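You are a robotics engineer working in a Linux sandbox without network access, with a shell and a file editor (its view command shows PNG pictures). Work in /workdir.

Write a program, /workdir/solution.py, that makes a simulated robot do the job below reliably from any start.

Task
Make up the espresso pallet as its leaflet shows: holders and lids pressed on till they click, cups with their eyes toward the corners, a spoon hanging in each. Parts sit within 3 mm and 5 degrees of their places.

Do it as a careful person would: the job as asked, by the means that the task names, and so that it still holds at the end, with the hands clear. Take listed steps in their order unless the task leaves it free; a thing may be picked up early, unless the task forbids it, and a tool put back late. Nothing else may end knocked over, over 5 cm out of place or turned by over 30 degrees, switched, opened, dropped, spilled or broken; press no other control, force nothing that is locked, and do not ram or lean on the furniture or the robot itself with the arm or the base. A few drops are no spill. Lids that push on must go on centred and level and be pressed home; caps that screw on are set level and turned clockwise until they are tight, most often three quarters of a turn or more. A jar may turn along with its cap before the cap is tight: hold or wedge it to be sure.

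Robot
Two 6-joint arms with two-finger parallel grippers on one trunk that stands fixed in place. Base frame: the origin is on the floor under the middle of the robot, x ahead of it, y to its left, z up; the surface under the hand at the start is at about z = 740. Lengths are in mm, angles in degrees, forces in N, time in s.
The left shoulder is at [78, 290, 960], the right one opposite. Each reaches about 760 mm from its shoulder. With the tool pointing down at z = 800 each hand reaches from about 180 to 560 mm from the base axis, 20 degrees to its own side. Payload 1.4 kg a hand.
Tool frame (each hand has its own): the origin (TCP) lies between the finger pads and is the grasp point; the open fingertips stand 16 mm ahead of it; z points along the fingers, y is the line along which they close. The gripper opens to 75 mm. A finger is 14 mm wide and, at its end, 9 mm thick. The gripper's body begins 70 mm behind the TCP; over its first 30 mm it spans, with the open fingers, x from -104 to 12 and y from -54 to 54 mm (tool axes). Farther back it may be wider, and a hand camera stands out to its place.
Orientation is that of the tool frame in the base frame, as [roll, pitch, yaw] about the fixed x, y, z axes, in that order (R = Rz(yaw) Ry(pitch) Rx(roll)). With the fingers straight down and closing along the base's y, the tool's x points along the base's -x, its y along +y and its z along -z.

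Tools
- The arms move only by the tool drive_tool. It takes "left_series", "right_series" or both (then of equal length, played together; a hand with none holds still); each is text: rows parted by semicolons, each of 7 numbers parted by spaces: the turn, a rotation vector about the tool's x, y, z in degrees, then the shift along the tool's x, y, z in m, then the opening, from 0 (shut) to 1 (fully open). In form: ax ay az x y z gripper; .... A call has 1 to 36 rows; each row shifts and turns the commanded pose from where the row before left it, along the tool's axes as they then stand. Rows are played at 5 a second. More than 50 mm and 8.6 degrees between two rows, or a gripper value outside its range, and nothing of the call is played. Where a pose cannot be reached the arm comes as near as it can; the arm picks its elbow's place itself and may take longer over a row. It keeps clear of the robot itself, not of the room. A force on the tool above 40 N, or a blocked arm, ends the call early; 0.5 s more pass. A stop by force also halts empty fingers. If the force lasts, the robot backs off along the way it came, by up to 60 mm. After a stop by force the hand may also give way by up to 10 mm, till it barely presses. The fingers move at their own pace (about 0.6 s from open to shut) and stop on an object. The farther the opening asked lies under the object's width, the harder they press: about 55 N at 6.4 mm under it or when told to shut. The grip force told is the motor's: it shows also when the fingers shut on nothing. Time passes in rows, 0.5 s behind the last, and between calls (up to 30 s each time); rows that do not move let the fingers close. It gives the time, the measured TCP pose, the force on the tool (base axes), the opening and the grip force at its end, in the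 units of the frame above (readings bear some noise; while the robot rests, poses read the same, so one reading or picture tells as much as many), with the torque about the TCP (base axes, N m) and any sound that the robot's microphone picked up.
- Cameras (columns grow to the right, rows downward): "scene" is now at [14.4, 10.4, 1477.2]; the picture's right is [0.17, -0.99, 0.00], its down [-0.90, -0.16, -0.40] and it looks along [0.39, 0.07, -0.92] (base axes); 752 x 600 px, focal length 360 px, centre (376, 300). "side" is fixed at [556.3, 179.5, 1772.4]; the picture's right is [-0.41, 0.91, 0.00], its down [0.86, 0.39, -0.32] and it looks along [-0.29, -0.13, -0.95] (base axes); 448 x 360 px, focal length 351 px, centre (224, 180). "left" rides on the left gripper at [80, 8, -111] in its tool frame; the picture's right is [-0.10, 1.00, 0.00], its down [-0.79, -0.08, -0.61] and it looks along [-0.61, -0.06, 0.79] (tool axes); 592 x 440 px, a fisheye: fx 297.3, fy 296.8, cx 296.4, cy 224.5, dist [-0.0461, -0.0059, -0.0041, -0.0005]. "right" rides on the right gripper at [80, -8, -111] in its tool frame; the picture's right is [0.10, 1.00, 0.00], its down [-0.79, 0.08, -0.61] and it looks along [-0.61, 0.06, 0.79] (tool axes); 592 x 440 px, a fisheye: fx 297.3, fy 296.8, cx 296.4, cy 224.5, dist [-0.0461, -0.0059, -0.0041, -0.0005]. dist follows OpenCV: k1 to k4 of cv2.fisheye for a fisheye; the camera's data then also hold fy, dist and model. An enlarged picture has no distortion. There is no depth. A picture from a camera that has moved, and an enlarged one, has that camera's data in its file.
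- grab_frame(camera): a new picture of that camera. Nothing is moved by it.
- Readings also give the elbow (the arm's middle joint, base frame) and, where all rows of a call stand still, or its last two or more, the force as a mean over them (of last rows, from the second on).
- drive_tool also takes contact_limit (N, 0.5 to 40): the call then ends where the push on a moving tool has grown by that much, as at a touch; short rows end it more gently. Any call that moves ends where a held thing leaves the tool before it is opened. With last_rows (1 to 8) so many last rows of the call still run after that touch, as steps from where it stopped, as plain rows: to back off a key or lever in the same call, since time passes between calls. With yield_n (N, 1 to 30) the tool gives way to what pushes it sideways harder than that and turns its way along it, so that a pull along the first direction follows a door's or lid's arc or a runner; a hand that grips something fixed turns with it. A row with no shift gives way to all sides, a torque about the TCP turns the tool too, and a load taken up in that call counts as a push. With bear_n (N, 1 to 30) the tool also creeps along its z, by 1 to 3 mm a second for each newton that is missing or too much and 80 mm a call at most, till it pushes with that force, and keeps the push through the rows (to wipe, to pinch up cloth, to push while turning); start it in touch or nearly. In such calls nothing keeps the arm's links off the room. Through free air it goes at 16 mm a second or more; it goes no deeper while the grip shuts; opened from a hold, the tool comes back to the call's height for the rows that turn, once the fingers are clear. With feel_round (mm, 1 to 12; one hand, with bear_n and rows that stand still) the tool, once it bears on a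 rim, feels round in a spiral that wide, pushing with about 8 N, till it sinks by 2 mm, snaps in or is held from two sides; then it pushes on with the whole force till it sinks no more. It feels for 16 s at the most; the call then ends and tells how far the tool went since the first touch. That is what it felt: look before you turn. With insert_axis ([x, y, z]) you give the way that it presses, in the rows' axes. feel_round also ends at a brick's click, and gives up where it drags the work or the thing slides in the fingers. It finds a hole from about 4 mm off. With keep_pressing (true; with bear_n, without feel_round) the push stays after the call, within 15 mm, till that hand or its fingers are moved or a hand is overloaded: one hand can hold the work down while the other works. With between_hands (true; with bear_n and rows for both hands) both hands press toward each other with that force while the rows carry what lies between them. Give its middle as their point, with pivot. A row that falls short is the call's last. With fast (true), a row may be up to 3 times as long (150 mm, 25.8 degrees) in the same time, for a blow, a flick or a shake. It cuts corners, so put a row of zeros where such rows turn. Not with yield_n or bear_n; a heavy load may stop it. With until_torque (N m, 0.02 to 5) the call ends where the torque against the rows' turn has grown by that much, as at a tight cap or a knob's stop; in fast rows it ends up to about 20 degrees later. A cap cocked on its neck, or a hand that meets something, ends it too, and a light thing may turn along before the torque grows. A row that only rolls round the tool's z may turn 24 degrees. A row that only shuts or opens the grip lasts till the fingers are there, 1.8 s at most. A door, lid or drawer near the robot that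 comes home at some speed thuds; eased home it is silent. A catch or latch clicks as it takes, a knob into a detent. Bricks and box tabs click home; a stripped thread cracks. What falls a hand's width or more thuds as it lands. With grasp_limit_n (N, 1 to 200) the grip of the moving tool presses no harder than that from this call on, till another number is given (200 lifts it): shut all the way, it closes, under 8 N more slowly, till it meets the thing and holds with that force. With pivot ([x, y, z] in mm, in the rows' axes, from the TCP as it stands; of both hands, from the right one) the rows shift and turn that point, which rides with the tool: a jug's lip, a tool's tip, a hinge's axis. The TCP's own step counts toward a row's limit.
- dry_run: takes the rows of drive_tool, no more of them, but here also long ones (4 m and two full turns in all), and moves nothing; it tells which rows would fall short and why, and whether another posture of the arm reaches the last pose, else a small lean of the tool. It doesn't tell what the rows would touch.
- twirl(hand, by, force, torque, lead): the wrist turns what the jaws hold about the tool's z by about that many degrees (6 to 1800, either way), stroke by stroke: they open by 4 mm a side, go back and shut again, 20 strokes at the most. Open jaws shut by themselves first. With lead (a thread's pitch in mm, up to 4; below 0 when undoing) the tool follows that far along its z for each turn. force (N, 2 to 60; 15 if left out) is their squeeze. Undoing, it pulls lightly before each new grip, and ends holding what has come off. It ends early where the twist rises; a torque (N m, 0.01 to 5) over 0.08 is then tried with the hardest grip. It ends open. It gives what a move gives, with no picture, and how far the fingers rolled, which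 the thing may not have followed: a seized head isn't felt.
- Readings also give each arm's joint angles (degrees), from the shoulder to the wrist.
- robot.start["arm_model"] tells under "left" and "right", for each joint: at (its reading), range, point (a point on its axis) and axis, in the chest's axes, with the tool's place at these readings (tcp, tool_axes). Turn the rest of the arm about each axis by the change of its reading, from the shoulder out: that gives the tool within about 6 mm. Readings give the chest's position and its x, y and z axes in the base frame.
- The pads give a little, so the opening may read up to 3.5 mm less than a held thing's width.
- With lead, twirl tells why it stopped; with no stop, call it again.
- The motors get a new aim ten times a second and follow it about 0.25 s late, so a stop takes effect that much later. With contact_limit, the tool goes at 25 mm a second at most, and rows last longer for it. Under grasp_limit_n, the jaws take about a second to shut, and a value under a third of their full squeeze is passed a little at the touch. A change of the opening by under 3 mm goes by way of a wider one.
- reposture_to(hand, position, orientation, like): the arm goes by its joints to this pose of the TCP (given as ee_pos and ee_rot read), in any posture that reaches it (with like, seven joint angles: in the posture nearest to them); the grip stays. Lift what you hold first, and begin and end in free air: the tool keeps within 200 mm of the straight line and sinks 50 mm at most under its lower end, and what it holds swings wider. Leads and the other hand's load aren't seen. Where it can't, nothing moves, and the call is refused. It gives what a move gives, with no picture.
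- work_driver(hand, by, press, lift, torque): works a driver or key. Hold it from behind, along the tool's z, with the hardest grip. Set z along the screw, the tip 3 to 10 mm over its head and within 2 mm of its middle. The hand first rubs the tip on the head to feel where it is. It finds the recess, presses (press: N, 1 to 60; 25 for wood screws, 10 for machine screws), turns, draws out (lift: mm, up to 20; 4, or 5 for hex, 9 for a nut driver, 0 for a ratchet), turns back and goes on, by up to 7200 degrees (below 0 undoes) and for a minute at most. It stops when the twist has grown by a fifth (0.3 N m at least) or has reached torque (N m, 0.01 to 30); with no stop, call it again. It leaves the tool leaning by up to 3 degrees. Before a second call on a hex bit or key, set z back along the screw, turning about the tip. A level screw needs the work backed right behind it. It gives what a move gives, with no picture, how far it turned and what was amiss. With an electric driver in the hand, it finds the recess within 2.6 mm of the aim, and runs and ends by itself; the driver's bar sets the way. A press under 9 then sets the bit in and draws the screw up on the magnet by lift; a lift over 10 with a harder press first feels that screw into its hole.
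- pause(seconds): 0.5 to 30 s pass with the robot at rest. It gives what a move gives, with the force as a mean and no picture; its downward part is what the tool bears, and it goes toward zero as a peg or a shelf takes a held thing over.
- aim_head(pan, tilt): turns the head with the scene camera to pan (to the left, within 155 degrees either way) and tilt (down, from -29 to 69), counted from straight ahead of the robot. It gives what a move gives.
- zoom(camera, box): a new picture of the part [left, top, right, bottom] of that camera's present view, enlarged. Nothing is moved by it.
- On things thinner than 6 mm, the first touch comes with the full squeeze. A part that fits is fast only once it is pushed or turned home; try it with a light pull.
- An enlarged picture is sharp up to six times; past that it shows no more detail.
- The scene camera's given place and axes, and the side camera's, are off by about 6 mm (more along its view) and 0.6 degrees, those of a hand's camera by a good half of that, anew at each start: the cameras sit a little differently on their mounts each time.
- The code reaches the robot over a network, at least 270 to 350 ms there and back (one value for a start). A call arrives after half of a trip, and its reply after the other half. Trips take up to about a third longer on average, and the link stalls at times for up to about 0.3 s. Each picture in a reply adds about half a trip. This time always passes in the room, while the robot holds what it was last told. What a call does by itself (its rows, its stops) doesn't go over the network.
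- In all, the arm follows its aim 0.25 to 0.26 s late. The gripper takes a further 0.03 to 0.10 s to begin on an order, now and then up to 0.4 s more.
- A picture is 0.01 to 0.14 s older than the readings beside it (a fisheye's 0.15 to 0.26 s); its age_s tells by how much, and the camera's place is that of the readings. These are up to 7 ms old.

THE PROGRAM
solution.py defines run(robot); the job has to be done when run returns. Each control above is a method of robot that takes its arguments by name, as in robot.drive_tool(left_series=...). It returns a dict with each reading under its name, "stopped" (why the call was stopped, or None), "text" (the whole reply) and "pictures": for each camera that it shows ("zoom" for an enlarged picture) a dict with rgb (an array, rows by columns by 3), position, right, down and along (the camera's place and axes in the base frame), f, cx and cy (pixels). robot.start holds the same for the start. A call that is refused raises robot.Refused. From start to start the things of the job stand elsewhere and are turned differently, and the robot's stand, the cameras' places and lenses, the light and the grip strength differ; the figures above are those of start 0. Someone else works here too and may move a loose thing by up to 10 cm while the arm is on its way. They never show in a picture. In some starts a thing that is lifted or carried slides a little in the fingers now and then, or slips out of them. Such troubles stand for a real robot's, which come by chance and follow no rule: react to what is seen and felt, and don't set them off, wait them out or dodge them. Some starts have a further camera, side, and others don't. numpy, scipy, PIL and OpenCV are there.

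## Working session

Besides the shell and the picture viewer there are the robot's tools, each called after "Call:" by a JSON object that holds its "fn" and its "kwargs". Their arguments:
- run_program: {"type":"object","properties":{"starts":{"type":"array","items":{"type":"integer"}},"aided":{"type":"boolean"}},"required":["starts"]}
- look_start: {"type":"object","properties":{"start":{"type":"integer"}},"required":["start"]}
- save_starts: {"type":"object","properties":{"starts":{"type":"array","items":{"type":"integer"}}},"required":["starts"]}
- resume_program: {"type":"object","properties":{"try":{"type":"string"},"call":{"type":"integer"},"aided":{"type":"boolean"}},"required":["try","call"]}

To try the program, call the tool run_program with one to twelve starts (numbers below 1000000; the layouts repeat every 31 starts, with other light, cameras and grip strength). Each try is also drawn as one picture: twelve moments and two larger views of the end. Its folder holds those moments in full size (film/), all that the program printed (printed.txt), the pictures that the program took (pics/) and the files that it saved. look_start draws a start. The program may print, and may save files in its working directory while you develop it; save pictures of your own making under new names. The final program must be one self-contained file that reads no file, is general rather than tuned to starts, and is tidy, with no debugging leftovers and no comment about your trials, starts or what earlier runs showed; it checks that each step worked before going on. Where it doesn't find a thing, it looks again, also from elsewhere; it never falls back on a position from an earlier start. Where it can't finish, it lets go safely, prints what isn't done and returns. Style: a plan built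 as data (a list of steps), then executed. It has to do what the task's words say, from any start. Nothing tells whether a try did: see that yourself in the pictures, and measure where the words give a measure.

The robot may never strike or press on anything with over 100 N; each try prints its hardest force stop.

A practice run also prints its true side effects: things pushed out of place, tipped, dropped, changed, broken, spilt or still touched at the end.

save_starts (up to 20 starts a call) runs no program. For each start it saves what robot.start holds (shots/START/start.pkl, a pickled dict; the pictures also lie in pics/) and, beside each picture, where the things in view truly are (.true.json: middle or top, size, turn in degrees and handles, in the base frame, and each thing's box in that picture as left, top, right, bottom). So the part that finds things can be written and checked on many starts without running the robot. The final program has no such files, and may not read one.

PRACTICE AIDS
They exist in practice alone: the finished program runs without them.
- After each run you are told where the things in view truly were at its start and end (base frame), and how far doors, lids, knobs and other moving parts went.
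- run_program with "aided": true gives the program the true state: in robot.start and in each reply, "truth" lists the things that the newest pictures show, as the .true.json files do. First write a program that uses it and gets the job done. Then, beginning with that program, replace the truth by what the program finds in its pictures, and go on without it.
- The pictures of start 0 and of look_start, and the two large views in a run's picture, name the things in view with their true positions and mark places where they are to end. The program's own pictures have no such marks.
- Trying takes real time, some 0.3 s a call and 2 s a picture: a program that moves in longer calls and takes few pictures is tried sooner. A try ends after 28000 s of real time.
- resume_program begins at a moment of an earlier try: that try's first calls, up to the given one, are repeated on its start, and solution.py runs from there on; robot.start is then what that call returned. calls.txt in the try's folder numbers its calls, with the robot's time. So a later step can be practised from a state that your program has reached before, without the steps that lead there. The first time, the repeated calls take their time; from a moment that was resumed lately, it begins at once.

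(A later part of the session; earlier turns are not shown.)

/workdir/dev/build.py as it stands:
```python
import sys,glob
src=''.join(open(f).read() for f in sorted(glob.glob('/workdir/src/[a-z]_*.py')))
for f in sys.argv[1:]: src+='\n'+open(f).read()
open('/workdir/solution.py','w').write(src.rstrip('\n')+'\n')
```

```bash
cd /workdir; cat src/h_work.py
```

```text
# ---------------------------------------------------------------- seeing from close by

class Eyes:
    """Finds parts, standing or held, with a hand's camera."""

    def __init__(self, bench):
        self.bench = bench

    def take_bearings(self, arm, picture):
        """Finds where the camera is among the things, and so how far the arm's readings are off."""
        eye = picture.pose[:3, 3]
        near = [part for part in self.bench.parts if part.kind in (PLATE, HOLDER, CUP, LID)
                and norm(part.middle - eye) < 420]
        if not near:
            return
        frame = shift(*picture.on_level(picture.centre - [0, 120], TABLE))
        model = [piece for part in near for piece in moved(part.kind.body, inv(frame) @ part.pose)]
        hiders = arm.hiders() + self.bench.board
        fit = best_shift(picture, model, turns_of(frame, (0, -3, 3, -6, 6)),
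                         48 if len(arm.views) < 2 else 24, hiders)
        for reach in (14, 6):
            fit = picture.fit(model, fit.pose, (15, 15, 15, 4, 4, 4), hiders, reach)
        if fit.score > 0.5 and fit.matched > 100:
            arm.calibrate(frame @ inv(fit.pose) @ picture.pose)

    def sight(self, arm, part, reach, focus=None, afresh=False):
        """Finds a part anew, and before it what it stands on. Returns whether it was seen.

        With `afresh` it is not taken for granted that the part sits as it should.
        """
        kind, focus = part.kind, part.middle if focus is None else focus
        if part.base is None:
            size, tilt = (80, 1.5) if kind in (PLATE, RACK) else (kind.radius + reach + 4, 0.7)
            turns = turns_of(SAME, (0, -3.5, 3.5) if kind is RACK and reach > 10 else (0,))
            part.lost = not self.refit(arm, part, arm.look(focus, size), shift(*focus), reach,
                                       (5, 5, 5, tilt, tilt, 2), afresh, turns)
            if part.lost:
                raise Trouble(f'the {kind.name} is not where it was')
            return True
        self.sight(arm, part.base, reach, focus)
        picture, give = arm.look(part.middle, kind.radius + 8), 2.0 if afresh else 0.2
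        if kind is not SPOON:
            return self.refit(arm, part, picture, shift(*part.middle), 4, (2, 2, give, give, give, 2), afresh)
        mouth = shift(z=-HANG)
        if not afresh and self.refit(arm, part, picture, part.pose @ mouth, 1, (0.4, 0.7, 0.6, 0.7, 0.3, 1), False):
            return True
        part.offset = part.seat
        return self.refit(arm, part, picture, part.pose @ mouth, 3, (0.7, 0.7, 0.5, 2, 2, 4), True,
                          leans(np.arange(-7.5, 8, 2.5), range(-9, 10, 3)))

    def refit(self, arm, part, picture, frame, reach, doubt, afresh, variants=(SAME,)):
        """Fits the part, with all that it carries, to the picture. Returns whether it is there."""
        kind, bench = part.kind, self.bench
        hiders = arm.hiders() + bench.obstacles(*bench.group_of(part))
        doubt = (*doubt[:5], 0.01) if kind.marks else doubt
        fit = locate(picture, bench.model_of(part, 'body'), part.pose, frame, reach, doubt, hiders, variants)
        if not fit.confirms(part.pose):
            return False
        pose = self.turned(picture, part, fit.pose, arm.hiders() + bench.obstacles(part), afresh)
        part.pose = picture.fit(bench.model_of(part, 'whole'), pose, np.minimum(doubt, 2), hiders, 1.5,
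                                frame).pose
        return True

    @staticmethod
    def turned(picture, part, pose, hiders, afresh):
        """The pose, turned as the part's marks show, if they do."""
        for span in (12, part.kind.period / 2)[:1 + afresh] if part.kind.marks else ():
            found = fit_turn(picture, part.kind, pose, span, hiders)
            part.marks_seen = found is not None
            if part.marks_seen:
                return found
        return pose

    def stays(self, arm, part, focus):
        """Whether the part still stands where it did."""
        hiders = arm.hiders() + self.bench.obstacles(*self.bench.group_of(part))
        return self.bench.shows(arm.look(focus, 80), part, self.bench.model_of(part, 'body'), hiders)

    def strays(self, arm, part):
        """How far across the view the part has gone from where it was seen."""
        picture = arm.look(part.middle, part.kind.radius + 14)
        hiders = arm.hiders() + self.bench.obstacles(part, part.base)
        view = unit(part.middle - picture.pose[:3, 3])
        fit = locate(picture, part.kind.body, part.pose, shift(*part.middle), 10, (3, 3, 3, 1, 1, 0.01), hiders)
        return norm(np.cross(view, (fit.pose - part.pose)[:3, 3])) if fit.score > 0.5 else np.inf

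    def sight_load(self, arm, give=0.3):
        """Finds how the part lies in the fingers; `give` is how far off that may be, if it has not slid."""
        part, kind = arm.load, arm.load.kind
        if not arm.holds():
            raise Trouble(f'the {kind.name} has left the fingers')
        picture = arm.look(part.middle, kind.radius + 12)
        hiders = arm.hiders() + self.bench.obstacles(part)
        frame = standing(*apply(arm.pose, [0, 0, 10]), arm.heading)
        doubt = give * np.array([1, 0.5, 1, 0.4, 1, 0.01])
        fit = picture.fit(kind.body, part.pose, doubt, hiders, 2.5, frame)
        if fit.score < 0.93:
            other = self.slid(picture, part, frame, hiders)
            if other.score > max(fit.score + 0.07, 0.62) and other.matched > fit.matched:
                fit, doubt = other, (2, 0.7, 2, 2, 2, 0.01)
        if fit.score < (0.25 if kind is SPOON else 0.45) or fit.matched < 20:
            raise Trouble(f'the {kind.name} does not lie in the fingers as it should')
        pose = self.turned(picture, part, fit.pose, hiders, kind is not CUP)
        part.pose = picture.fit(kind.whole, pose, np.minimum(doubt, 2), hiders, 1.5, frame).pose

    @staticmethod
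    def slid(picture, part, frame, hiders):
        """The best fit of a held part that has slid along the pads and swung between them."""
        starts = []
        for angle in range(-25, 26, 5):
            swung = frame @ turn(1, angle) @ inv(frame) @ part.pose
            start = best_shift(picture, part.kind.body, [swung], 9, hiders, frame[:3, [0, 2, 1]].T, 0.08)
            starts.append((start.score - abs(angle) / 300, angle, start.pose))
        fits = [(picture.fit(part.kind.body, pose, (2, 0.7, 2, 2, 3, 0.01), hiders, 2.5, frame), angle)
                for _, angle, pose in sorted(starts, reverse=True)[:4]]
        return max(fits, key=lambda item: item[0].score - abs(item[1]) / 300)[0]


# ---------------------------------------------------------------- picking up and setting down

CLEAR = {HOLDER: 9.0, CUP: 24.0, LID: 15.0, SPOON: 60.0}        # just over its seat's highest point
NUDGES = ((0, 0), (0, 0), (-1.7, 0), (1.7, 0), (-3.2, 0), (3.2, 0))
TOUCH = 7.0                         # N
PRESSES = (6, 9, 12, 15, 18, 22, 26)


class Hands:
    """Moves the arms, and the parts with them."""

    def __init__(self, robot, bench):
        self.bench, self.eyes = bench, Eyes(bench)
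        self.arms = [Arm(robot, name) for name in SIDES]
        self.planner = Planner(bench, self.arms)
        self.came_from = None       # where the held part was: (base, offset)
        self.surveyed = set()       # the parts that were checked since a hand last touched any

    def park(self, arm):
        aside = hand_pose((260, 470 * arm.side, 1000), 20 * arm.side)
        if apart(arm.pose, aside) > 40:
            arm.follow(self.planner.way(arm, aside))

    def travel(self, arm, goal):
        for other in self.arms:
            if other is not arm:
                self.park(other)
        arm.follow(self.planner.way(arm, goal))

    def limbs(self):
        return [piece for arm in self.arms for piece in arm.limbs()]

    def calibrate(self, arm):
        """Looks at the bench from several sides to learn how far the arm's readings are off."""
        bench = self.bench
        middle = bench.plate.pose[:3, 3]
        own = np.mean([part.middle for part in bench.parts if part.kind in (HOLDER, CUP, LID)
                       and (part.middle[1] - middle[1]) * arm.side > 0] or [middle], 0)
        shifts = []
        for point, swing, pitch, height in ((middle, 0, 5, 930), (middle, 70, 5, 900), (own, 60, 10, 920),
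                                            (own, 0, 30, 930), (own, -65, 0, 900), (middle, -70, -5, 900)):
            heading = bearing(point - SHOULDER * [1, arm.side, 1]) + swing
            point = np.r_[np.clip(point[0], 320, 460), point[1], height]
            view = self.planner.overlook(arm, point, heading, pitch)
            if view is None:
                continue
            self.travel(arm, view)
            picture = arm.look()
            found, score = arm.find_fingers(picture)
            if score > 0.5:
                shifts.append(found)
                arm.mount_shift = np.median(shifts, 0)
            picture.pose = arm.pose @ arm.mount(arm.errors)
            self.eyes.take_bearings(arm, picture)
        if len(arm.views) < 3:
            raise Trouble(f'the {arm.name} camera does not show the bench as it should')

    def take_hold(self, move):
        """Brings the open hand round the part by sight, and shuts it. Returns how the part lies in it."""
        arm, part, kind = move.arm, move.part, move.part.kind
        arm.opening = opening_for(kind)
        self.surveyed.clear()
        self.travel(arm, raised(part.pose @ move.grasp, HOVER))
        for reach, height, within in ((12, 12, 2), (4, 0, 1.3)):
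            if not self.eyes.sight(arm, part, reach) and height:
                raise Trouble(f'the {kind.name} is not to be seen')
            tool = part.pose @ move.grasp
            arm.settle(raised(tool, arm.pose[2, 3] - tool[2, 3]), 2.5, tries=1)
            arm.settle(raised(tool, height), within)
        arm.grip(kind.force)
        if not -5 < arm.width - kind.width < 3:
            raise Trouble(f'the fingers missed the {kind.name}')
        offset = inv(arm.pose) @ part.pose
        return shift(y=-offset[1, 3]) @ offset

    def pick(self, move):
        arm, part, kind, base = move.arm, move.part, move.part.kind, move.part.base
        offset = self.take_hold(move)
        self.came_from = base, part.seat if base else part.offset
        start, tool = part.pose, arm.pose
        part.base, part.offset, part.handled, arm.load = arm, offset, True, part
        arm.step_to(shift(*start[:3, 2] * LIFTS[kind]) @ tool)
        if base and not self.eyes.stays(arm, base, start[:3, 3]):
            arm.drive([arm.aim_for(tool)], 5, contact_limit=20)
            self.let_go(arm, start, base)
            raise Trouble(f'the {kind.name} does not come out of the {base.kind.name}')
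        self.eyes.sight_load(arm, 1 if kind is SPOON else 3)

    def straighten(self, move):
        """Lifts a hanging spoon a little, still in its slot, and lets it go again upright."""
        arm, part = move.arm, move.part
        part.offset, part.base, arm.load = self.take_hold(move), arm, part
        tool = raised(move.goal, move.drop) @ inv(part.offset)
        arm.step_to(tool)
        arm.settle(tool, 0.8)
        self.let_go(arm, move.goal, move.base)

    def shove(self, move, motion):
        """Grips a part that is fast on another, and takes both through a small level motion."""
        arm, handle = move.arm, move.part
        offset = self.take_hold(move)
        end, arm.heard, handle.base.handled = motion @ handle.pose @ inv(offset), '', True
        arm.drive([arm.aim_for(end)], 3, 1.5)
        arm.settle(end, 1 if handle.kind is LID else 4)
        handle.base.pose = motion @ handle.base.pose
        handle.fast = 'pop' not in arm.heard
        arm.relax()
        arm.open(loose_opening(handle.kind))
        arm.lift(HOVER)

    def line_up(self, move, nudge):
        """Brings the held part just over its place, by sight."""
        arm, part, kind = move.arm, move.part, move.part.kind
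        foot = shift(z=-SPOON_TIP) if kind is SPOON else SAME
        for look in range(4):
            if not self.eyes.sight(arm, move.base, 4 if look else 14, move.goal[:3, 3]) and not look:
                raise Trouble(f'the {move.base.kind.name} is not as it was')
            self.eyes.sight_load(arm)
            self.check_room(move)
            over = move.goal @ shift(*nudge, CLEAR[kind])
            miss = to_twist(inv(over @ foot) @ part.pose @ foot)
            tool = over @ inv(part.offset)
            if miss[2] > 3:
                arm.settle(raised(tool, miss[2]), 2.5, tries=1)
            arm.step_to(raised(tool, 2 * (miss[2] > 8)))
            if arm.push > 2 * TOUCH:
                arm.lift(20)
                raise Trouble(f'the {kind.name} meets something over its place')
            if norm(miss[:2]) < 1.6 and abs(miss[2]) < 4.5 and norm(miss[3:]) < 1.3:
                return

    def check_room(self, move):
        """Makes sure that the hand can still go down with the part, as that now lies in it."""
        arm, part = move.arm, move.part
        tool = raised(move.goal, move.drop) @ inv(part.offset)
        points = apply(tool, hand_skin(loose_opening(part.kind)))
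        if arm.room(tool) < 0.5 or gaps(points, nearby(self.bench.obstacles(part), tool)).min() < -1.5:
            raise Trouble(f'the hand has no room with the {part.kind.name} lying so in it')

    def lower(self, move, end, step=2.0):
        """Lowers the part step by step till it bears, snaps or is `end` over its place. Returns its height.

        Only the upward force counts, as that along a stretched arm is mostly the joints' friction.
        A soft wrist gives way before the force shows, so a hand that lags bears too.
        """
        arm, part = move.arm, move.part
        for _ in range(30):
            height = part.pose[2, 3] - move.goal[2, 3]
            if not arm.holds():
                raise Trouble(f'the {part.kind.name} has left the fingers')
            if 'snap' in arm.heard or height < end + 0.7 or arm.push > TOUCH or arm.lag > 5:
                break
            arm.drive([shift(*move.goal[:3, 2] * -min(step, height - end)) @ arm.aim], 4)
        if arm.push > TOUCH / 2 or arm.lag > 5:
            arm.relax()
        return height

    def touch_down(self, move, depth):
        """Goes down in one run, to `depth` under the part's place at the most, till something is felt."""
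        arm = move.arm
        arm.drive([raised(arm.aim, move.goal[2, 3] - depth - move.part.pose[2, 3])], 3, contact_limit=TOUCH)

    @staticmethod
    def press(move):
        """Presses the part home, harder and harder till it snaps."""
        arm, tool = move.arm, move.goal @ inv(move.part.offset)
        for force in PRESSES:
            if 'snap' in arm.heard or 'pop' in arm.heard or apart(arm.pose, tool) > 4.5:
                break
            arm.bear(raised(tool, arm.pose[2, 3] - tool[2, 3]), force)
        arm.relax()

    def thread(self, move):
        """Feels a spoon's tip into its slot, looks whether it went in, and lowers it on.

        A tip that misses the slot tips the light cup long before a force shows, so the lid is watched.
        """
        arm, part = move.arm, move.part
        lids = [other for other in self.bench.group_of(move.base) if other.kind is LID]

        def sinks(depth):
            end = SPOON_TIP - HANG - depth
            return self.lower(move, end, 1.7) < end + 2.5 and all(self.eyes.strays(arm, lid) < 3 for lid in lids)

        if not all(sinks(depth) for depth in (0.8, 2.5, 4.5, 7.5)):
            return False
        for aside in (1, -1, 0):
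            if all(sinks(depth) for depth in (10, 12.5, 15, 18)):
                arm.step_to(raised(move.goal, move.drop) @ inv(part.offset))
                break
            arm.step_to(move.goal @ shift(0, aside, SPOON_TIP - HANG - 7) @ inv(part.offset))
        return True

    def seat(self, move):
        """Takes the part down into its place. Returns whether it went home."""
        arm, kind = move.arm, move.part.kind
        arm.heard = ''
        if kind is SPOON:
            return self.thread(move)
        self.touch_down(move, 0 if kind is CUP else 1)
        if kind is CUP:
            return self.lower(move, 1) < 5
        if self.lower(move, 0) < 6:
            self.press(move)
        return 'snap' in arm.heard

    def set_down(self, move):
        arm, part, kind = move.arm, move.part, move.part.kind
        self.travel(arm, raised(move.goal, LIFTS[kind]) @ inv(part.offset))
        if move.base is None:
            self.eyes.sight_load(arm)
            arm.settle(raised(move.goal, 20) @ inv(part.offset), 2)
            arm.heard = ''
            self.touch_down(move, 15)
            self.lower(move, -15)
            return self.let_go(arm, levelled(part.pose, TABLE), None)
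        for nudge in NUDGES if kind is SPOON else [(0, 0)] * 3:
            self.line_up(move, nudge)
            if self.seat(move):
                self.let_go(arm, move.goal, move.base)
                part.seat, part.fast = move.offset, arm.heard.rfind('snap') > arm.heard.rfind('pop')
                return None
            arm.lift(move.goal[2, 3] + CLEAR[kind] + 3 - part.pose[2, 3])
        raise Trouble(f'the {kind.name} does not go home')

    def let_go(self, arm, pose, base):
        part, arm.load = arm.load, None
        arm.open(loose_opening(part.kind))
        part.rest(pose, base)
        arm.lift(HOVER)

    def put_away(self, arm):
        """Tries to set the held part down properly: where it came from, or at another free place."""
        part, solids = arm.load, self.bench.obstacles(arm.load)
        moves = (self.planner.best_move(part, [(0, arm, inv(part.offset))], *place, solids)
                 for place in [self.came_from] + self.planner.rests(part))
        for move in itertools.islice(filter(None, moves), 3):
            try:
                self.set_down(move)
            except Trouble:
                arm.wait()
            if not arm.holds():
                return

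    def lay_down(self, arm):
        """Leaves whatever the hand holds on a free place of the table, however it lies in the fingers."""
        part = arm.load
        lowest = apply(arm.pose, np.r_[hand_skin(arm.width), apply(part.offset, part.kind.skin)])[:, 2].min()
        tools = [standing(*spot, yaw) @ shift(*-part.middle[:2], -lowest) @ arm.pose
                 for spot in self.planner.clearings(part) for yaw in range(0, 360, 30)]
        self.travel(arm, raised(min(tools, key=lambda tool: self.planner.strain(arm, tool, 30), default=arm.pose), 30))
        arm.drive([raised(arm.aim, -50)], 3, contact_limit=TOUCH)
        self.let_go(arm, levelled(part.pose, TABLE), None)
        part.lost = True

    def empty(self, arm):
        """Gets the hand free and clear, whatever it was about."""
        arm.wait()
        part = arm.load
        if arm.holds():
            self.put_away(arm)
        if arm.holds():
            self.lay_down(arm)
        elif arm.load:
            arm.load = None
            part.rest(levelled(part.pose, TABLE), None)
            part.lost = True
        if arm.opening == 0:
            arm.open(min(FULL_OPENING, arm.width + 10))
        self.park(arm)
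```

```bash
cd /workdir; rm -rf dev/slots; mkdir -p dev/slots; chmod 777 dev/slots; python3 dev/build.py dev/hooks.py dev/x2.py; cat src/i_run.py; cat dev/hooks.py
```

```text
# ---------------------------------------------------------------- the job

SEATS = {HOLDER: turn(2, 45), CUP: shift(z=HOLDER_FLOOR),       # in a corner's frame
         LID: shift(z=LID_SEAT), SPOON: HUNG}                   # in the cup's
LIMITS = {HOLDER: (3, 3, 5, 5), CUP: (2.2, 2.5, 2.5, 3.5),      # aside, too high, turned, tilted
          LID: (3, 3, 5, 5), SPOON: (3, 3, 4.5, 3.8)}
TRIES, MENDS = 9, 3


@dataclass
class Step:
    """See to it that this corner of the plate has its part of this kind, sitting as it should."""
    kind: Kind
    corner: int = 0
    slack: float = 1.0              # the limits are taken so many times

    def __str__(self):
        return 'the plate' if self.kind is PLATE else f'the {self.kind.name} at corner {self.corner + 1}'


def make_plan(bench, planner):
    """The leaflet's steps, corner by corner, and then rounds that set the cups and spoons straight.

    The eye that is easiest to reach gets its spoon last, so that the others may pass through it.
    """
    places = [bench.plate.pose @ corner @ SEATS[CUP] for corner in CORNERS]
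    near_first = sorted(range(4), key=lambda corner: places[corner][0, 3])
    built = bench.board + bulk_of(part for part in bench.parts if part.kind not in SEATS)
    built += [piece for place in places for piece in moved(CUP.bulk + moved(LID.bulk, SEATS[LID]), place)]
    hard_first = sorted(range(4), key=lambda corner: -planner.hardship(
        bench.all_of(SPOON), places[corner] @ SEATS[SPOON], built))
    return [Step(HOLDER, near_first[-1]), Step(PLATE),
            *(Step(HOLDER, corner) for corner in near_first[::-1]),
            *(Step(CUP, corner) for corner in near_first),
            *(Step(LID, corner) for corner in near_first),
            *(Step(SPOON, corner, slack=4) for corner in hard_first),
            *(Step(kind, corner, slack) for slack in (1, 1.15, 1.3)
              for corner in hard_first for kind in (CUP, SPOON))]


class Job:
    """Carries out the steps, and copes with what goes wrong in them."""

    def __init__(self, robot):
        self.bench = Bench(robot)
        self.hands = Hands(robot, self.bench)
        self.arms, self.eyes, self.planner = self.hands.arms, self.hands.eyes, self.hands.planner
        self.faults = {str(Step(kind, corner)): 'is not in place' for kind in SEATS for corner in range(4)}

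    def prepare(self):
        """Finds the things, and learns how far the arms' readings are off."""
        bench = self.bench
        for arm in self.arms:
            self.hands.park(arm)
        bench.search(bench.head)
        if bench.plate.lost:
            self.find_lost()
        for arm in self.arms:
            self.hands.calibrate(arm)
        bench.board = moved(BOARD, shift(*np.mean([arm.errors[6:9] for arm in self.arms], 0)))
        bench.learn_table()
        self.find_lost()

    def find_lost(self):
        """Looks for what is lost: with the head, and then with each hand from several places."""
        bench = self.bench
        for (x, y), arm in itertools.product(((0, 0), (330, 40), (330, 260), (470, 40), (450, 300), (260, 170)),
                                             self.arms):
            if any(part.lost for part in bench.things if part.kind is not LEAFLET):
                view = self.planner.overlook(arm, (x, y * arm.side, 960), 0) if x else None
                if view is not None:
                    self.hands.travel(arm, view)
                    bench.search(arm, arm.hiders(), 0.55)
                bench.search(bench.head, self.hands.limbs(), 0.5 if x > 400 else 0.62)
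        if bench.plate.lost:
            raise Trouble('the plate is not to be seen')

    def recover(self):
        """Frees the hands, and finds what has fallen or been moved."""
        for arm in sorted(self.arms, key=lambda a: a.load is None):
            self.hands.empty(arm)
        self.bench.level()
        self.bench.call_roll(self.bench.head, self.hands.limbs())
        self.find_lost()

    def part_at(self, kind, corner):
        plate = self.bench.plate
        return next((part for part in self.bench.all_of(kind)
                     if part.root is plate and apart(part.pose, plate.pose @ CORNERS[corner]) < 50), None)

    def place_for(self, step):
        """What the step's part is to sit on, and where on that."""
        if step.kind in (HOLDER, CUP):
            return self.bench.plate, CORNERS[step.corner] @ SEATS[step.kind]
        cup = self.part_at(CUP, step.corner)
        if cup is None:
            raise Trouble('its cup is not in place')
        return cup, SEATS[step.kind]

    def survey(self, part):
        """Looks how a part sits on its base, from other sides if need be."""
        seen = False
        for arm, view in itertools.islice(self.planner.lookouts(self.arms, part), 3):
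            self.hands.travel(arm, view)
            seen |= self.eyes.sight(arm, part, 14, afresh=True)
            if seen and (part.marks_seen or part.kind is not CUP):
                break
        if not seen and not part.fast:
            part.rest(levelled(part.pose, TABLE), None)
            part.lost = True
            raise Trouble(f'the {part.kind.name} is not in its place')
        self.hands.surveyed.add(part)

    def inspect(self, step):
        """What is wrong with the step's part, or None."""
        kind = step.kind
        if kind is PLATE:
            clear = self.bench.plate.handled or self.planner.plate_shift() is None
            return None if clear else 'is too near the robot'
        part, seat = self.part_at(kind, step.corner), self.place_for(step)[1]
        if part is None:
            return 'is not in place'
        if part not in self.hands.surveyed:
            self.survey(part)
        if kind in (HOLDER, LID) and not part.fast:
            return 'has not clicked'
        miss = inv(seat) @ part.offset
        x, y, z = apply(miss, [0, 0, kind.middle]) - [0, 0, kind.middle]
        misses = math.hypot(x, y), abs(z), abs(wrap(yaw_of(miss), kind.period)), tilt_of(miss)
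        fault = next((f'is {word} by {value:.1f} {measure}' for word, measure, value, limit in zip(
            ('aside', 'too high or low', 'turned', 'tilted'), ('mm', 'mm', 'degrees', 'degrees'),
            misses, LIMITS[kind]) if value > limit * step.slack), None)
        if part.fast:
            part.offset = seat @ turn(2, yaw_of(miss))
        elif kind is CUP and not fault:
            part.offset = seat @ levelled(miss, 0)
        part.wanted = True
        return fault

    def choose(self, find, *args):
        """The best move that `find` gives and the robot's own body is not in the way of, or None."""
        for _ in range(12):
            move = find(*args)
            blocked = [(move.arm, tool, np.inf) for tool in (move.tools() if move else ())
                       if move.arm.body_room(tool) < 25 and not move.arm.reaches(tool)]
            if not blocked:
                return move
            self.planner.shunned += blocked
        return None

    def shove(self, part, motion):
        """Shifts or turns a part where it stands, by one of the parts that are fast on it."""
        handles = [other for other in self.bench.parts if other.base is part and other.fast]
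        move = self.choose(self.planner.best_shove, handles, motion)
        if move is None:
            raise Trouble(f'no hand can shift the {part.kind.name}')
        self.planner.shunned.append((move.arm, move.tools()[0], 1))
        self.hands.shove(move, motion)

    def bring(self, parts, base, seat, wary):
        """Makes the next move that brings one of the parts to its seat. If `wary`, first calls the roll."""
        bench, move = self.bench, parts and self.choose(self.planner.next_move, parts, base, seat)
        if not move:
            return False
        arm, part, kind, tools = move.arm, move.part, move.part.kind, move.tools()
        try:
            if part not in self.hands.surveyed:
                for _, view in itertools.islice(self.planner.lookouts([arm], part, heading_of(tools[0])), 1):
                    arm.opening = opening_for(kind)
                    self.hands.travel(arm, view)
                    if wary and not (bench.call_roll(arm, arm.hiders())
                                     and bench.call_roll(bench.head, self.hands.limbs())):
                        raise Trouble('something has been moved')
                    before = part.pose
                    self.eyes.sight(arm, part, 14, afresh=part.base is None)
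                    if abs(yaw_of(inv(before) @ part.pose)) > 8:
                        return True
            part.wanted = False
            self.hands.pick(move)
            self.hands.set_down(move)
        except Trouble:
            self.planner.shunned.append((arm, tools[arm.load is not None], 2.5))
            raise
        if move.base not in (None, base):
            self.survey(part)
        return True

    def mend(self, step, wary):
        """Makes the next move toward the step's end."""
        bench, kind = self.bench, step.kind
        if kind is PLATE:
            return self.shove(bench.plate, self.planner.plate_shift())
        there, (base, seat) = self.part_at(kind, step.corner), self.place_for(step)
        if there and kind is CUP and self.part_at(LID, step.corner):
            return self.shove(there, levelled(base.pose @ seat, 0) @ inv(levelled(there.pose, 0)))
        free = [there] if there else [part for part in bench.all_of(kind) if not part.wanted]
        if not (self.bring(free, base, seat, wary)
                or (kind is SPOON and not there and self.bring(bench.all_of(kind), base, seat, wary))):
            raise Trouble(f'no {kind.name} can be brought there')
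        return None

    def carry_out(self, step):
        """Checks and mends till the step is done. Returns whether the next steps can follow."""
        troubles, troubled, mends = [], False, 0
        for attempt in range(TRIES):
            try:
                if troubled:
                    self.recover()
                troubled = False
                self.bench.level()
                self.faults[str(step)] = 'could not be checked'
                fault = self.faults[str(step)] = self.inspect(step)
                there = self.part_at(step.kind, step.corner)
                if not fault or mends == MENDS or (there and there.fast) or attempt == TRIES - 1:
                    break
                mends += there is not None
                self.bench.level()
                self.mend(step, wary=attempt < 3)
            except Trouble as trouble:
                print(f'Trouble with {step}: {trouble}.')
                troubles.append(str(trouble))
                troubled = True
                if troubles[-3:] == troubles[-1:] * 3:
                    break
        if troubled:
            self.recover()
        return step.kind in (PLATE, SPOON) or self.part_at(step.kind, step.corner) is not None

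    def finish(self):
        """Lets go of whatever is held, takes the hands away, and tells how things stand."""
        for arm in sorted(self.arms, key=lambda a: a.load is None):
            try:
                self.hands.empty(arm)
            except Trouble as trouble:
                print(f'The {arm.name} arm could not be taken away: {trouble}.')
        faults = [f'{what} {fault}' for what, fault in self.faults.items() if fault and what != str(Step(PLATE))]
        print('Not done: ' + '; '.join(faults) + '.' if faults else 'The pallet is made up.')


def run(robot):
    job = Job(robot)
    try:
        job.prepare()
        for step in make_plan(job.bench, job.planner):
            if not job.carry_out(step):
                raise Trouble(f'{step} could not be placed')
    except Trouble as trouble:
        print(f'Stopped: {trouble}.')
    job.finish()
# ---- development hooks
import pickle,time,os,traceback,builtins
np.set_printoptions(precision=1,suppress=True,linewidth=250)
TMAX=3000; LOGF=open('log.txt','w'); CALL=[0]; LAST={}; TRUTH=[[]]
def log(*a): builtins.print(f"[{CALL[0]}]",*[re.sub(r'\[ +','[',re.sub(r' +',' ',str(x))) for x in a],file=LOGF,flush=True)
def print(*a): log('!!',*a); builtins.print(f'[{CALL[0]}]',*[str(x)[:170] for x in a])
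class Spy:
    def __init__(s,r): s.r=r; s.start=r.start; s.Refused=r.Refused
    def __getattr__(s,n):
        f=getattr(s.r,n)
        def g(**k):
            if LAST.get('t',0)>TMAX or time.process_time()>1100: raise RuntimeError('dev limit')
            r=f(**k); CALL[0]+=1
            if 't' in r: LAST.update(r)
            if 'truth' in r and r.get('pictures'): TRUTH[0]=r['truth']
            odd=[l[:130] for l in r['text'].split('\n') if not re.match(r'(t|left_\w+( \w+)?|right_\w+( \w+)?|chest \w+|head pan, tilt):|\w+ joints allow|stopped in',l)]
            opts={a:b for a,b in k.items() if 'series' not in a}
            h='left' if 'left_series' in k else 'right'
            if n=='drive_tool' and (odd or opts or r['stopped'] or abs(r[h+'_ft_force'][2])>6):
                log('  drive',opts or '','F',r[h+'_ft_force'],'z',r[h+'_ee_pos'][2],'w',r[h+'_grip_width'],re.sub(r'\(\w+ hand\): ','',(r['stopped'] or '')[11:160]).split('changed by as much')[0],odd or '')
            elif 'heard' in r['text']: log('  heard',n,re.findall('heard.*',r['text']))
            if n=='dry_run': log('  dry',r['text'][:90])
            return r
        return g
FITS=[]
_fit=Picture.fit
def _f(s,model,guess,*a,**k):
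    f=_fit(s,model,guess,*a,**k); FITS.append(f); return f
Picture.fit=_f
def rel(a,b):
    t=to_twist(b@inv(a)); t[:3]=b[:3,3]-a[:3,3]; return t
def wrap_method(cls,name,fmt,nf=3):
    f=getattr(cls,name)
    def g(s,*a,**k):
        n=len(FITS); pre=fmt(s,a,k,None,True); r='EXC'
        try: r=f(s,*a,**k)
        finally:
            t=fmt(s,a,k,r,pre)
            if t: log(name,t,' '.join(f'{x.score:.2f}/{x.matched}' for x in FITS[n:][-nf:]) if nf else '')
        return r
    setattr(cls,name,g)
SEEN=[]
def _snap(s,arm,name,pre,post):
    SEEN.append((CALL[0],arm.name,name,arm.pose,arm.width,arm.mount(arm.errors),pre,post.copy(),[(p.kind.name,p.pose.copy()) for p in s.bench.parts],TRUTH[0]))
def _sight(s,a,k,r,pre):
    if pre is True: return a[1].pose.copy()
    _snap(s,a[0],a[1].kind.name,pre,a[1].pose)
    return f'{a[1].kind.name} {r} {a[1].pose[:3,3]} y{yaw_of(a[1].pose):.1f} t{tilt_of(a[1].pose):.1f} d{rel(pre,a[1].pose)[[0,1,2,5]]}'
wrap_method(Eyes,'refit',_sight)
def _load(s,a,k,r,pre):
    L=a[0].load
    if pre is True: return L.pose.copy(),L.offset.copy()
    _snap(s,a[0],'load '+L.kind.name,pre[0],L.pose)
    d=rel(pre[1],L.offset)
    return f'{L.kind.name} {r or ""} w{a[0].width} t{tilt_of(L.pose):.1f} d{d}'+(' SLID' if norm(d[:3])>2.5 or norm(d[3:])>3.5 else '')
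wrap_method(Eyes,'sight_load',_load,4)
wrap_method(Hands,'calibrate',lambda s,a,k,r,pre: 0 if pre is True else f'{len(a[0].views)} e {a[0].errors} m {a[0].mount_shift}',0)
wrap_method(Arm,'settle',lambda s,a,k,r,pre: CALL[0] if pre is True else norm(rel(a[0],s.pose)[:3])>(a[1] if len(a)>1 else 1) and f'n{CALL[0]-pre} miss {rel(a[0],s.pose)}',0)
def _foot(m): return shift(z=-SPOON_TIP) if m.part.kind is SPOON else SAME
wrap_method(Hands,'lower',lambda s,a,k,r,pre: 0 if pre is True else f'{to_twist(inv(a[0].goal@_foot(a[0]))@a[0].part.pose@_foot(a[0]))}',0)
wrap_method(Hands,'seat',lambda s,a,k,r,pre: CALL[0] if pre is True else f'{a[0].part.kind.name} {r} n{CALL[0]-pre}',0)
wrap_method(Eyes,'stays',lambda s,a,k,r,pre: 0 if pre is True else f'{a[1].kind.name} {r}',1)
wrap_method(Hands,'line_up',lambda s,a,k,r,pre: CALL[0] if pre is True else f'n{CALL[0]-pre} {a[1]} {to_twist(inv(a[0].goal@_foot(a[0]))@a[0].part.pose@_foot(a[0]))}',0)
def hp(g): return f"h{wrap(heading_of(g)):.0f} p{math.degrees(-math.asin(g[2,0])):.0f}"
wrap_method(Job,'choose',lambda s,a,k,r,pre: 0 if pre is True else (f'==== {a[0].__name__[5:]} {r.arm.name} {r.part.kind.name} {r.part.pose[:2,3]} {hp(r.grasp)} -> {r.goal[:3,3]} H{wrap(heading_of(r.tools()[1])-yaw_of(r.base.pose if r.base else SAME)):.0f} base {r.base and r.base.kind.name} drop {r.drop} cost {r.cost:.1f} t{LAST.get("t")} cpu{time.process_time():.0f}' if r and r!='EXC' else '==== None'),0)
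wrap_method(Hands,'shove',lambda s,a,k,r,pre: 0 if pre is True else f'{to_twist(a[1])[5]:.1f} fast {a[0].part.fast}',0)
_bear=Arm.bear
def _b(s,pose,force):
    _bear(s,pose,force); log('bear',force,'F',LAST[s.name+'_ft_force'],'off',rel(pose,s.pose))
Arm.bear=_b
wrap_method(Eyes,'strays',lambda s,a,k,r,pre: 0 if pre is True else f'{r:.1f}' if r!='EXC' else r,1)
wrap_method(Bench,'call_roll',lambda s,a,k,r,pre: 0 if pre is True else r is not True and f'{type(a[0]).__name__} lost {[(p.kind.name,p.pose[:2,3].round()) for p in s.things if p.lost]}')
wrap_method(Bench,'search_for',lambda s,a,k,r,pre: list(a[0]) if pre is True else f'{type(a[1]).__name__} {pre[0].kind.name} {[(p.pose[:2,3].round(),round(yaw_of(p.pose))) if not p.lost else None for p in pre]}'.replace('array',''),0)
def tru(p): return [(t['centre'],t['yaw'],t['tilt']) for t in TRUTH[0] if t['name'].endswith(p.kind.name) and norm(np.array(t['centre'][:2])-p.pose[:2,3])<40]
def _insp(s,a,k,r,pre):
    if pre is True: return 0
    p=a[0]; v=apply(inv(p.pose if p.kind is CUP or not p.base else p.base.pose@EYE),min(s.arms,key=lambda x:apart(x.pose,p.pose)).lens.pose[:3,3])
    return f'>>>> {p.kind.name} {r or ""} {to_twist(inv(p.seat)@p.offset)} az{bearing(v):.0f} {"" if p.marks_seen or p.kind is not CUP else "NOMARKS"} fast {p.fast} truth {tru(p)} {[t["yaw"] for t in TRUTH[0] if "plate" in t["name"]]}'
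wrap_method(Job,'survey',_insp,1)
wrap_method(Job,'inspect',lambda s,a,k,r,pre: 0 if pre is True else r and r!='is not in place' and f'>>>> FAULT {a[0]} {r}',0)
def dump(): pickle.dump(SEEN,open('seen.pkl','wb'))
KINDS={k.name:k for k in (HOLDER,CUP,LID,SPOON,RACK,PLATE,LEAFLET)}
class _P(pickle.Pickler):
    def persistent_id(s,o):
        if isinstance(o,Kind): return ('kind',o.name)
        if isinstance(o,Spy): return ('robot',0)
        if isinstance(o,type) and globals().get(o.__name__) is o: return ('class',o.__name__)
def save(J):
    with open(f'ck{CALL[0]}.pkl','wb') as f:
        for x in [a.lens for a in J.arms]+[J.bench.head.lens]: x.image=x.image[:2,:2]; x.grains={}; x.blanked=False
        _P(f).dump(J)
def load(path,robot):
    class U(pickle.Unpickler):
        def persistent_load(s,p): return KINDS[p[1]] if p[0]=='kind' else robot if p[0]=='robot' else globals()[p[1]]
    CALL[0]=int(re.findall(r'ck(\d+)',path)[0])
    return U(open(path,'rb')).load()
_carry=Job.carry_out; _plan=make_plan; _run=run; _Job=Job; _finish=Job.finish
def _c(s,step):
    save(s); log('#### checkpoint',s.index,step); r=_carry(s,step); s.index+=1; return r
Job.carry_out=_c
def make_plan(bench,planner):
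    J=JOB[0]
    if not hasattr(J,'plan'): J.plan=_plan(bench,planner); J.index=0
    return J.plan[J.index:]
JOB=[]
def _fin(s):
    _finish(s); s.bench.head.look(s.bench.plate.middle+[0,0,50],130); log('END t',LAST.get('t'),'cpu',time.process_time())
Job.finish=_fin
def _init(s,robot,_i=Job.__init__):
    JOB.append(s)
    if CK: s.__dict__.update(load(CK,robot).__dict__); s.prepare=None; del s.prepare; Job.prepare=lambda s:None
    else: _i(s,robot)
Job.__init__=_init
def run(robot):
    try: _run(Spy(robot))
    except Exception: print(traceback.format_exc()[-160:]); log(traceback.format_exc()[-900:])
    dump()
CK=os.path.exists('/workdir/dev/CK') and open('/workdir/dev/CK').read().strip()
```

Call:
{"fn": "run_program", "kwargs": {"starts": [62,38,39,40], "aided": true}}

```text
start 62: the program ran to its end; ended at 1705 s after 1205 calls; force stops 0; side effects: none; picture: runs/021_start62/film.png
truly, at the start (base frame, mm): pallet plate middle [235.0, 50.0, 756.0], turned -85.0 degrees; espresso cup middle [212.0, 211.0, 779.0], turned 21.0 degrees; mocha spoon middle [488.0, -71.0, 789.0], turned 170.0 degrees; espresso cup middle [242.0, 318.0, 779.0], turned -113.0 degrees; mocha spoon middle [481.0, -108.0, 789.0], turned 170.0 degrees; espresso cup middle [312.0, 217.0, 779.0], turned -64.0 degrees; mocha spoon middle [474.0, -146.0, 789.0], turned 170.0 degrees; espresso cup middle [433.0, 369.0, 779.0], turned -88.0 degrees; mocha spoon middle [467.0, -183.0, 789.0], turned 170.0 degrees; cup holder middle [217.0, -129.0, 752.0], turned -65.0 degrees; espresso lid middle [517.0, 325.0, 748.0], turned -93.0 degrees; cup holder middle [202.0, -234.0, 752.0], turned 125.0 degrees; espresso lid middle [331.0, 313.0, 748.0], turned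 75.0 degrees; cup holder middle [361.0, -155.0, 752.0], turned 107.0 degrees; espresso lid middle [463.0, 123.0, 748.0], turned -152.0 degrees; cup holder middle [396.0, -278.0, 752.0], turned -117.0 degrees
truly, at the end (base frame, mm): pallet plate middle [235.0, 50.0, 756.0], turned -85.0 degrees; espresso cup middle [212.0, 211.0, 779.0], turned 21.0 degrees; mocha spoon middle [492.0, -62.0, 789.0], turned 170.0 degrees; espresso cup middle [242.0, 318.0, 779.0], turned -113.0 degrees; mocha spoon middle [485.0, -99.0, 789.0], turned 170.0 degrees; espresso cup middle [289.0, 5.0, 811.0], turned -40.0 degrees; mocha spoon middle [478.0, -135.0, 789.0], turned 170.0 degrees; espresso cup middle [433.0, 369.0, 779.0], turned -88.0 degrees; mocha spoon middle [313.0, -13.0, 823.0], turned -40.0 degrees; cup holder middle [217.0, -129.0, 752.0], turned -65.0 degrees; espresso lid middle [517.0, 325.0, 748.0], turned -93.0 degrees; cup holder middle [202.0, -234.0, 752.0], turned 125.0 degrees; espresso lid middle [283.0, 11.0, 847.0], turned -39.0 degrees; cup holder middle [282.0, 11.0, 780.0], turned 5.0 degrees; espresso lid middle [463.0, 123.0, 748.0], turned -152.0 degrees; cup holder middle [396.0, -278.0, 752.0], turned -117.0 degrees
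[1204] Not done: the holder at corner 1 is not in place; the holder at corner 3 is not in place; the holder at corner 4 is not in place; the cup at corner 1 is not in place; the

start 38: the program ran to its end; ended at 1808 s after 1169 calls; force stops 0; side effects: none; picture: runs/021_start38/film.png
truly, at the start (base frame, mm): pallet plate middle [309.0, 124.0, 756.0], turned -90.0 degrees; espresso cup middle [272.0, 267.0, 779.0], turned -158.0 degrees; mocha spoon middle [481.0, -31.0, 789.0], turned -159.0 degrees; espresso cup middle [285.0, 359.0, 779.0], turned -175.0 degrees; mocha spoon middle [494.0, -67.0, 789.0], turned -159.0 degrees; espresso cup middle [394.0, 308.0, 779.0], turned 31.0 degrees; mocha spoon middle [508.0, -102.0, 789.0], turned -159.0 degrees; espresso cup middle [402.0, 415.0, 779.0], turned 82.0 degrees; mocha spoon middle [521.0, -138.0, 789.0], turned -159.0 degrees; cup holder middle [247.0, -52.0, 752.0], turned 41.0 degrees; espresso lid middle [538.0, 348.0, 748.0], turned -11.0 degrees; cup holder middle [293.0, -154.0, 752.0], turned 91.0 degrees; espresso lid middle [545.0, 234.0, 748.0], turned 180.0 degrees; cup holder middle [391.0, -78.0, 752.0], turned 13.0 degrees; espresso lid middle [494.0, 152.0, 748.0], turned -97.0 degrees; cup holder middle [436.0, -232.0, 752.0], turned 10.0 degrees
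truly, at the end (base frame, mm): pallet plate middle [309.0, 125.0, 756.0], turned -90.0 degrees; espresso cup middle [272.0, 267.0, 779.0], turned -158.0 degrees; mocha spoon middle [487.0, -28.0, 790.0], turned -152.0 degrees; espresso cup middle [263.0, 73.0, 811.0], turned -107.0 degrees; mocha spoon middle [504.0, -61.0, 789.0], turned -142.0 degrees; espresso cup middle [394.0, 308.0, 779.0], turned 31.0 degrees; mocha spoon middle [254.0, 44.0, 823.0], turned -106.0 degrees; espresso cup middle [402.0, 415.0, 779.0], turned 82.0 degrees; mocha spoon middle [537.0, -129.0, 789.0], turned -161.0 degrees; cup holder middle [266.0, 82.0, 780.0], turned 89.0 degrees; espresso lid middle [538.0, 348.0, 748.0], turned -11.0 degrees; cup holder middle [293.0, -154.0, 752.0], turned 91.0 degrees; espresso lid middle [545.0, 234.0, 748.0], turned 180.0 degrees; cup holder middle [391.0, -78.0, 752.0], turned 13.0 degrees; espresso lid middle [265.0, 81.0, 847.0], turned -106.0 degrees; cup holder middle [436.0, -232.0, 752.0], turned 10.0 degrees
[203] Trouble with the spoon at corner 4: the hand has no room with the spoon lying so in it.
[948] trouble the rack is not where it was
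[1129] trouble the rack is not where it was
[1168] Not done: the holder at corner 1 is not in place; the holder at corner 2 is not in place; the holder at corner 3 is not in place; the cup at corner 1 is not in place; the

start 39: the program ran to its end; ended at 968 s after 565 calls; force stops 0; side effects: none; picture: runs/021_start39/film.png
truly, at the start (base frame, mm): pallet plate middle [403.0, 64.0, 756.0], turned -90.0 degrees; espresso cup middle [316.0, 212.0, 779.0], turned -24.0 degrees; mocha spoon middle [505.0, -76.0, 789.0], turned 173.0 degrees; espresso cup middle [294.0, 311.0, 779.0], turned 71.0 degrees; mocha spoon middle [500.0, -114.0, 789.0], turned 173.0 degrees; espresso cup middle [415.0, 207.0, 779.0], turned 170.0 degrees; mocha spoon middle [495.0, -152.0, 789.0], turned 173.0 degrees; espresso cup middle [378.0, 305.0, 779.0], turned -107.0 degrees; mocha spoon middle [490.0, -189.0, 789.0], turned 173.0 degrees; cup holder middle [303.0, -128.0, 752.0], turned -72.0 degrees; espresso lid middle [572.0, 303.0, 748.0], turned -40.0 degrees; cup holder middle [517.0, -304.0, 752.0], turned -5.0 degrees; espresso lid middle [548.0, 154.0, 748.0], turned 9.0 degrees; cup holder middle [395.0, -126.0, 752.0], turned -13.0 degrees; espresso lid middle [566.0, 55.0, 748.0], turned 136.0 degrees; cup holder middle [323.0, -267.0, 752.0], turned -166.0 degrees
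truly, at the end (base frame, mm): pallet plate middle [403.0, 64.0, 756.0], turned -90.0 degrees; espresso cup middle [316.0, 212.0, 779.0], turned -24.0 degrees; mocha spoon middle [506.0, -75.0, 789.0], turned 173.0 degrees; espresso cup middle [294.0, 311.0, 779.0], turned 71.0 degrees; mocha spoon middle [502.0, -112.0, 789.0], turned 173.0 degrees; espresso cup middle [415.0, 207.0, 779.0], turned 170.0 degrees; mocha spoon middle [497.0, -148.0, 789.0], turned 172.0 degrees; espresso cup middle [353.0, 16.0, 811.0], turned -138.0 degrees; mocha spoon middle [329.0, -3.0, 824.0], turned -137.0 degrees; cup holder middle [303.0, -128.0, 752.0], turned -72.0 degrees; espresso lid middle [572.0, 303.0, 748.0], turned -40.0 degrees; cup holder middle [517.0, -304.0, 752.0], turned -5.0 degrees; espresso lid middle [359.0, 22.0, 847.0], turned -137.0 degrees; cup holder middle [395.0, -126.0, 752.0], turned -13.0 degrees; espresso lid middle [566.0, 55.0, 748.0], turned 136.0 degrees; cup holder middle [360.0, 21.0, 780.0], turned 90.0 degrees
[564] Not done: the holder at corner 1 is not in place; the holder at corner 2 is not in place; the holder at corner 3 is not in place; the cup at corner 1 is not in place; the

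start 40: the program ran to its end; ended at 1560 s after 1019 calls; force stops 0; side effects: none; picture: runs/021_start40/film.png
truly, at the start (base frame, mm): pallet plate middle [295.0, 103.0, 756.0], turned -95.0 degrees; espresso cup middle [260.0, 273.0, 779.0], turned -178.0 degrees; mocha spoon middle [482.0, -42.0, 789.0], turned 179.0 degrees; espresso cup middle [293.0, 356.0, 779.0], turned 34.0 degrees; mocha spoon middle [481.0, -80.0, 789.0], turned 179.0 degrees; espresso cup middle [365.0, 252.0, 779.0], turned 173.0 degrees; mocha spoon middle [481.0, -118.0, 789.0], turned 179.0 degrees; espresso cup middle [427.0, 364.0, 779.0], turned -52.0 degrees; mocha spoon middle [480.0, -156.0, 789.0], turned 179.0 degrees; cup holder middle [540.0, -232.0, 752.0], turned -180.0 degrees; espresso lid middle [565.0, 362.0, 748.0], turned 152.0 degrees; cup holder middle [272.0, -142.0, 752.0], turned 42.0 degrees; espresso lid middle [485.0, 261.0, 748.0], turned 50.0 degrees; cup holder middle [280.0, -46.0, 752.0], turned 143.0 degrees; espresso lid middle [541.0, 160.0, 748.0], turned -133.0 degrees; cup holder middle [376.0, -191.0, 752.0], turned 83.0 degrees
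truly, at the end (base frame, mm): pallet plate middle [295.0, 103.0, 756.0], turned -95.0 degrees; espresso cup middle [260.0, 273.0, 779.0], turned -178.0 degrees; mocha spoon middle [490.0, -41.0, 789.0], turned 180.0 degrees; espresso cup middle [293.0, 356.0, 779.0], turned 34.0 degrees; mocha spoon middle [490.0, -77.0, 789.0], turned 179.0 degrees; espresso cup middle [241.0, 58.0, 811.0], turned -142.0 degrees; mocha spoon middle [490.0, -115.0, 789.0], turned 178.0 degrees; espresso cup middle [427.0, 364.0, 779.0], turned -52.0 degrees; mocha spoon middle [217.0, 39.0, 823.0], turned -147.0 degrees; cup holder middle [540.0, -232.0, 752.0], turned -180.0 degrees; espresso lid middle [565.0, 362.0, 748.0], turned 152.0 degrees; cup holder middle [272.0, -142.0, 752.0], turned 42.0 degrees; espresso lid middle [485.0, 261.0, 748.0], turned 50.0 degrees; cup holder middle [248.0, 64.0, 780.0], turned 84.0 degrees; espresso lid middle [541.0, 160.0, 748.0], turned -133.0 degrees; cup holder middle [376.0, -191.0, 752.0], turned 83.0 degrees
truly, parts that move: blue mailer front wall turns from 90 (shut) to 0 (open) degrees: 0 at the start, 0 to 0 on the way, 0 at the end
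[804] trouble the rack is not where it was
[1018] Not done: the holder at corner 1 is not in place; the holder at corner 2 is not in place; the holder at corner 3 is not in place; the cup at corner 1 is not in place; the
```

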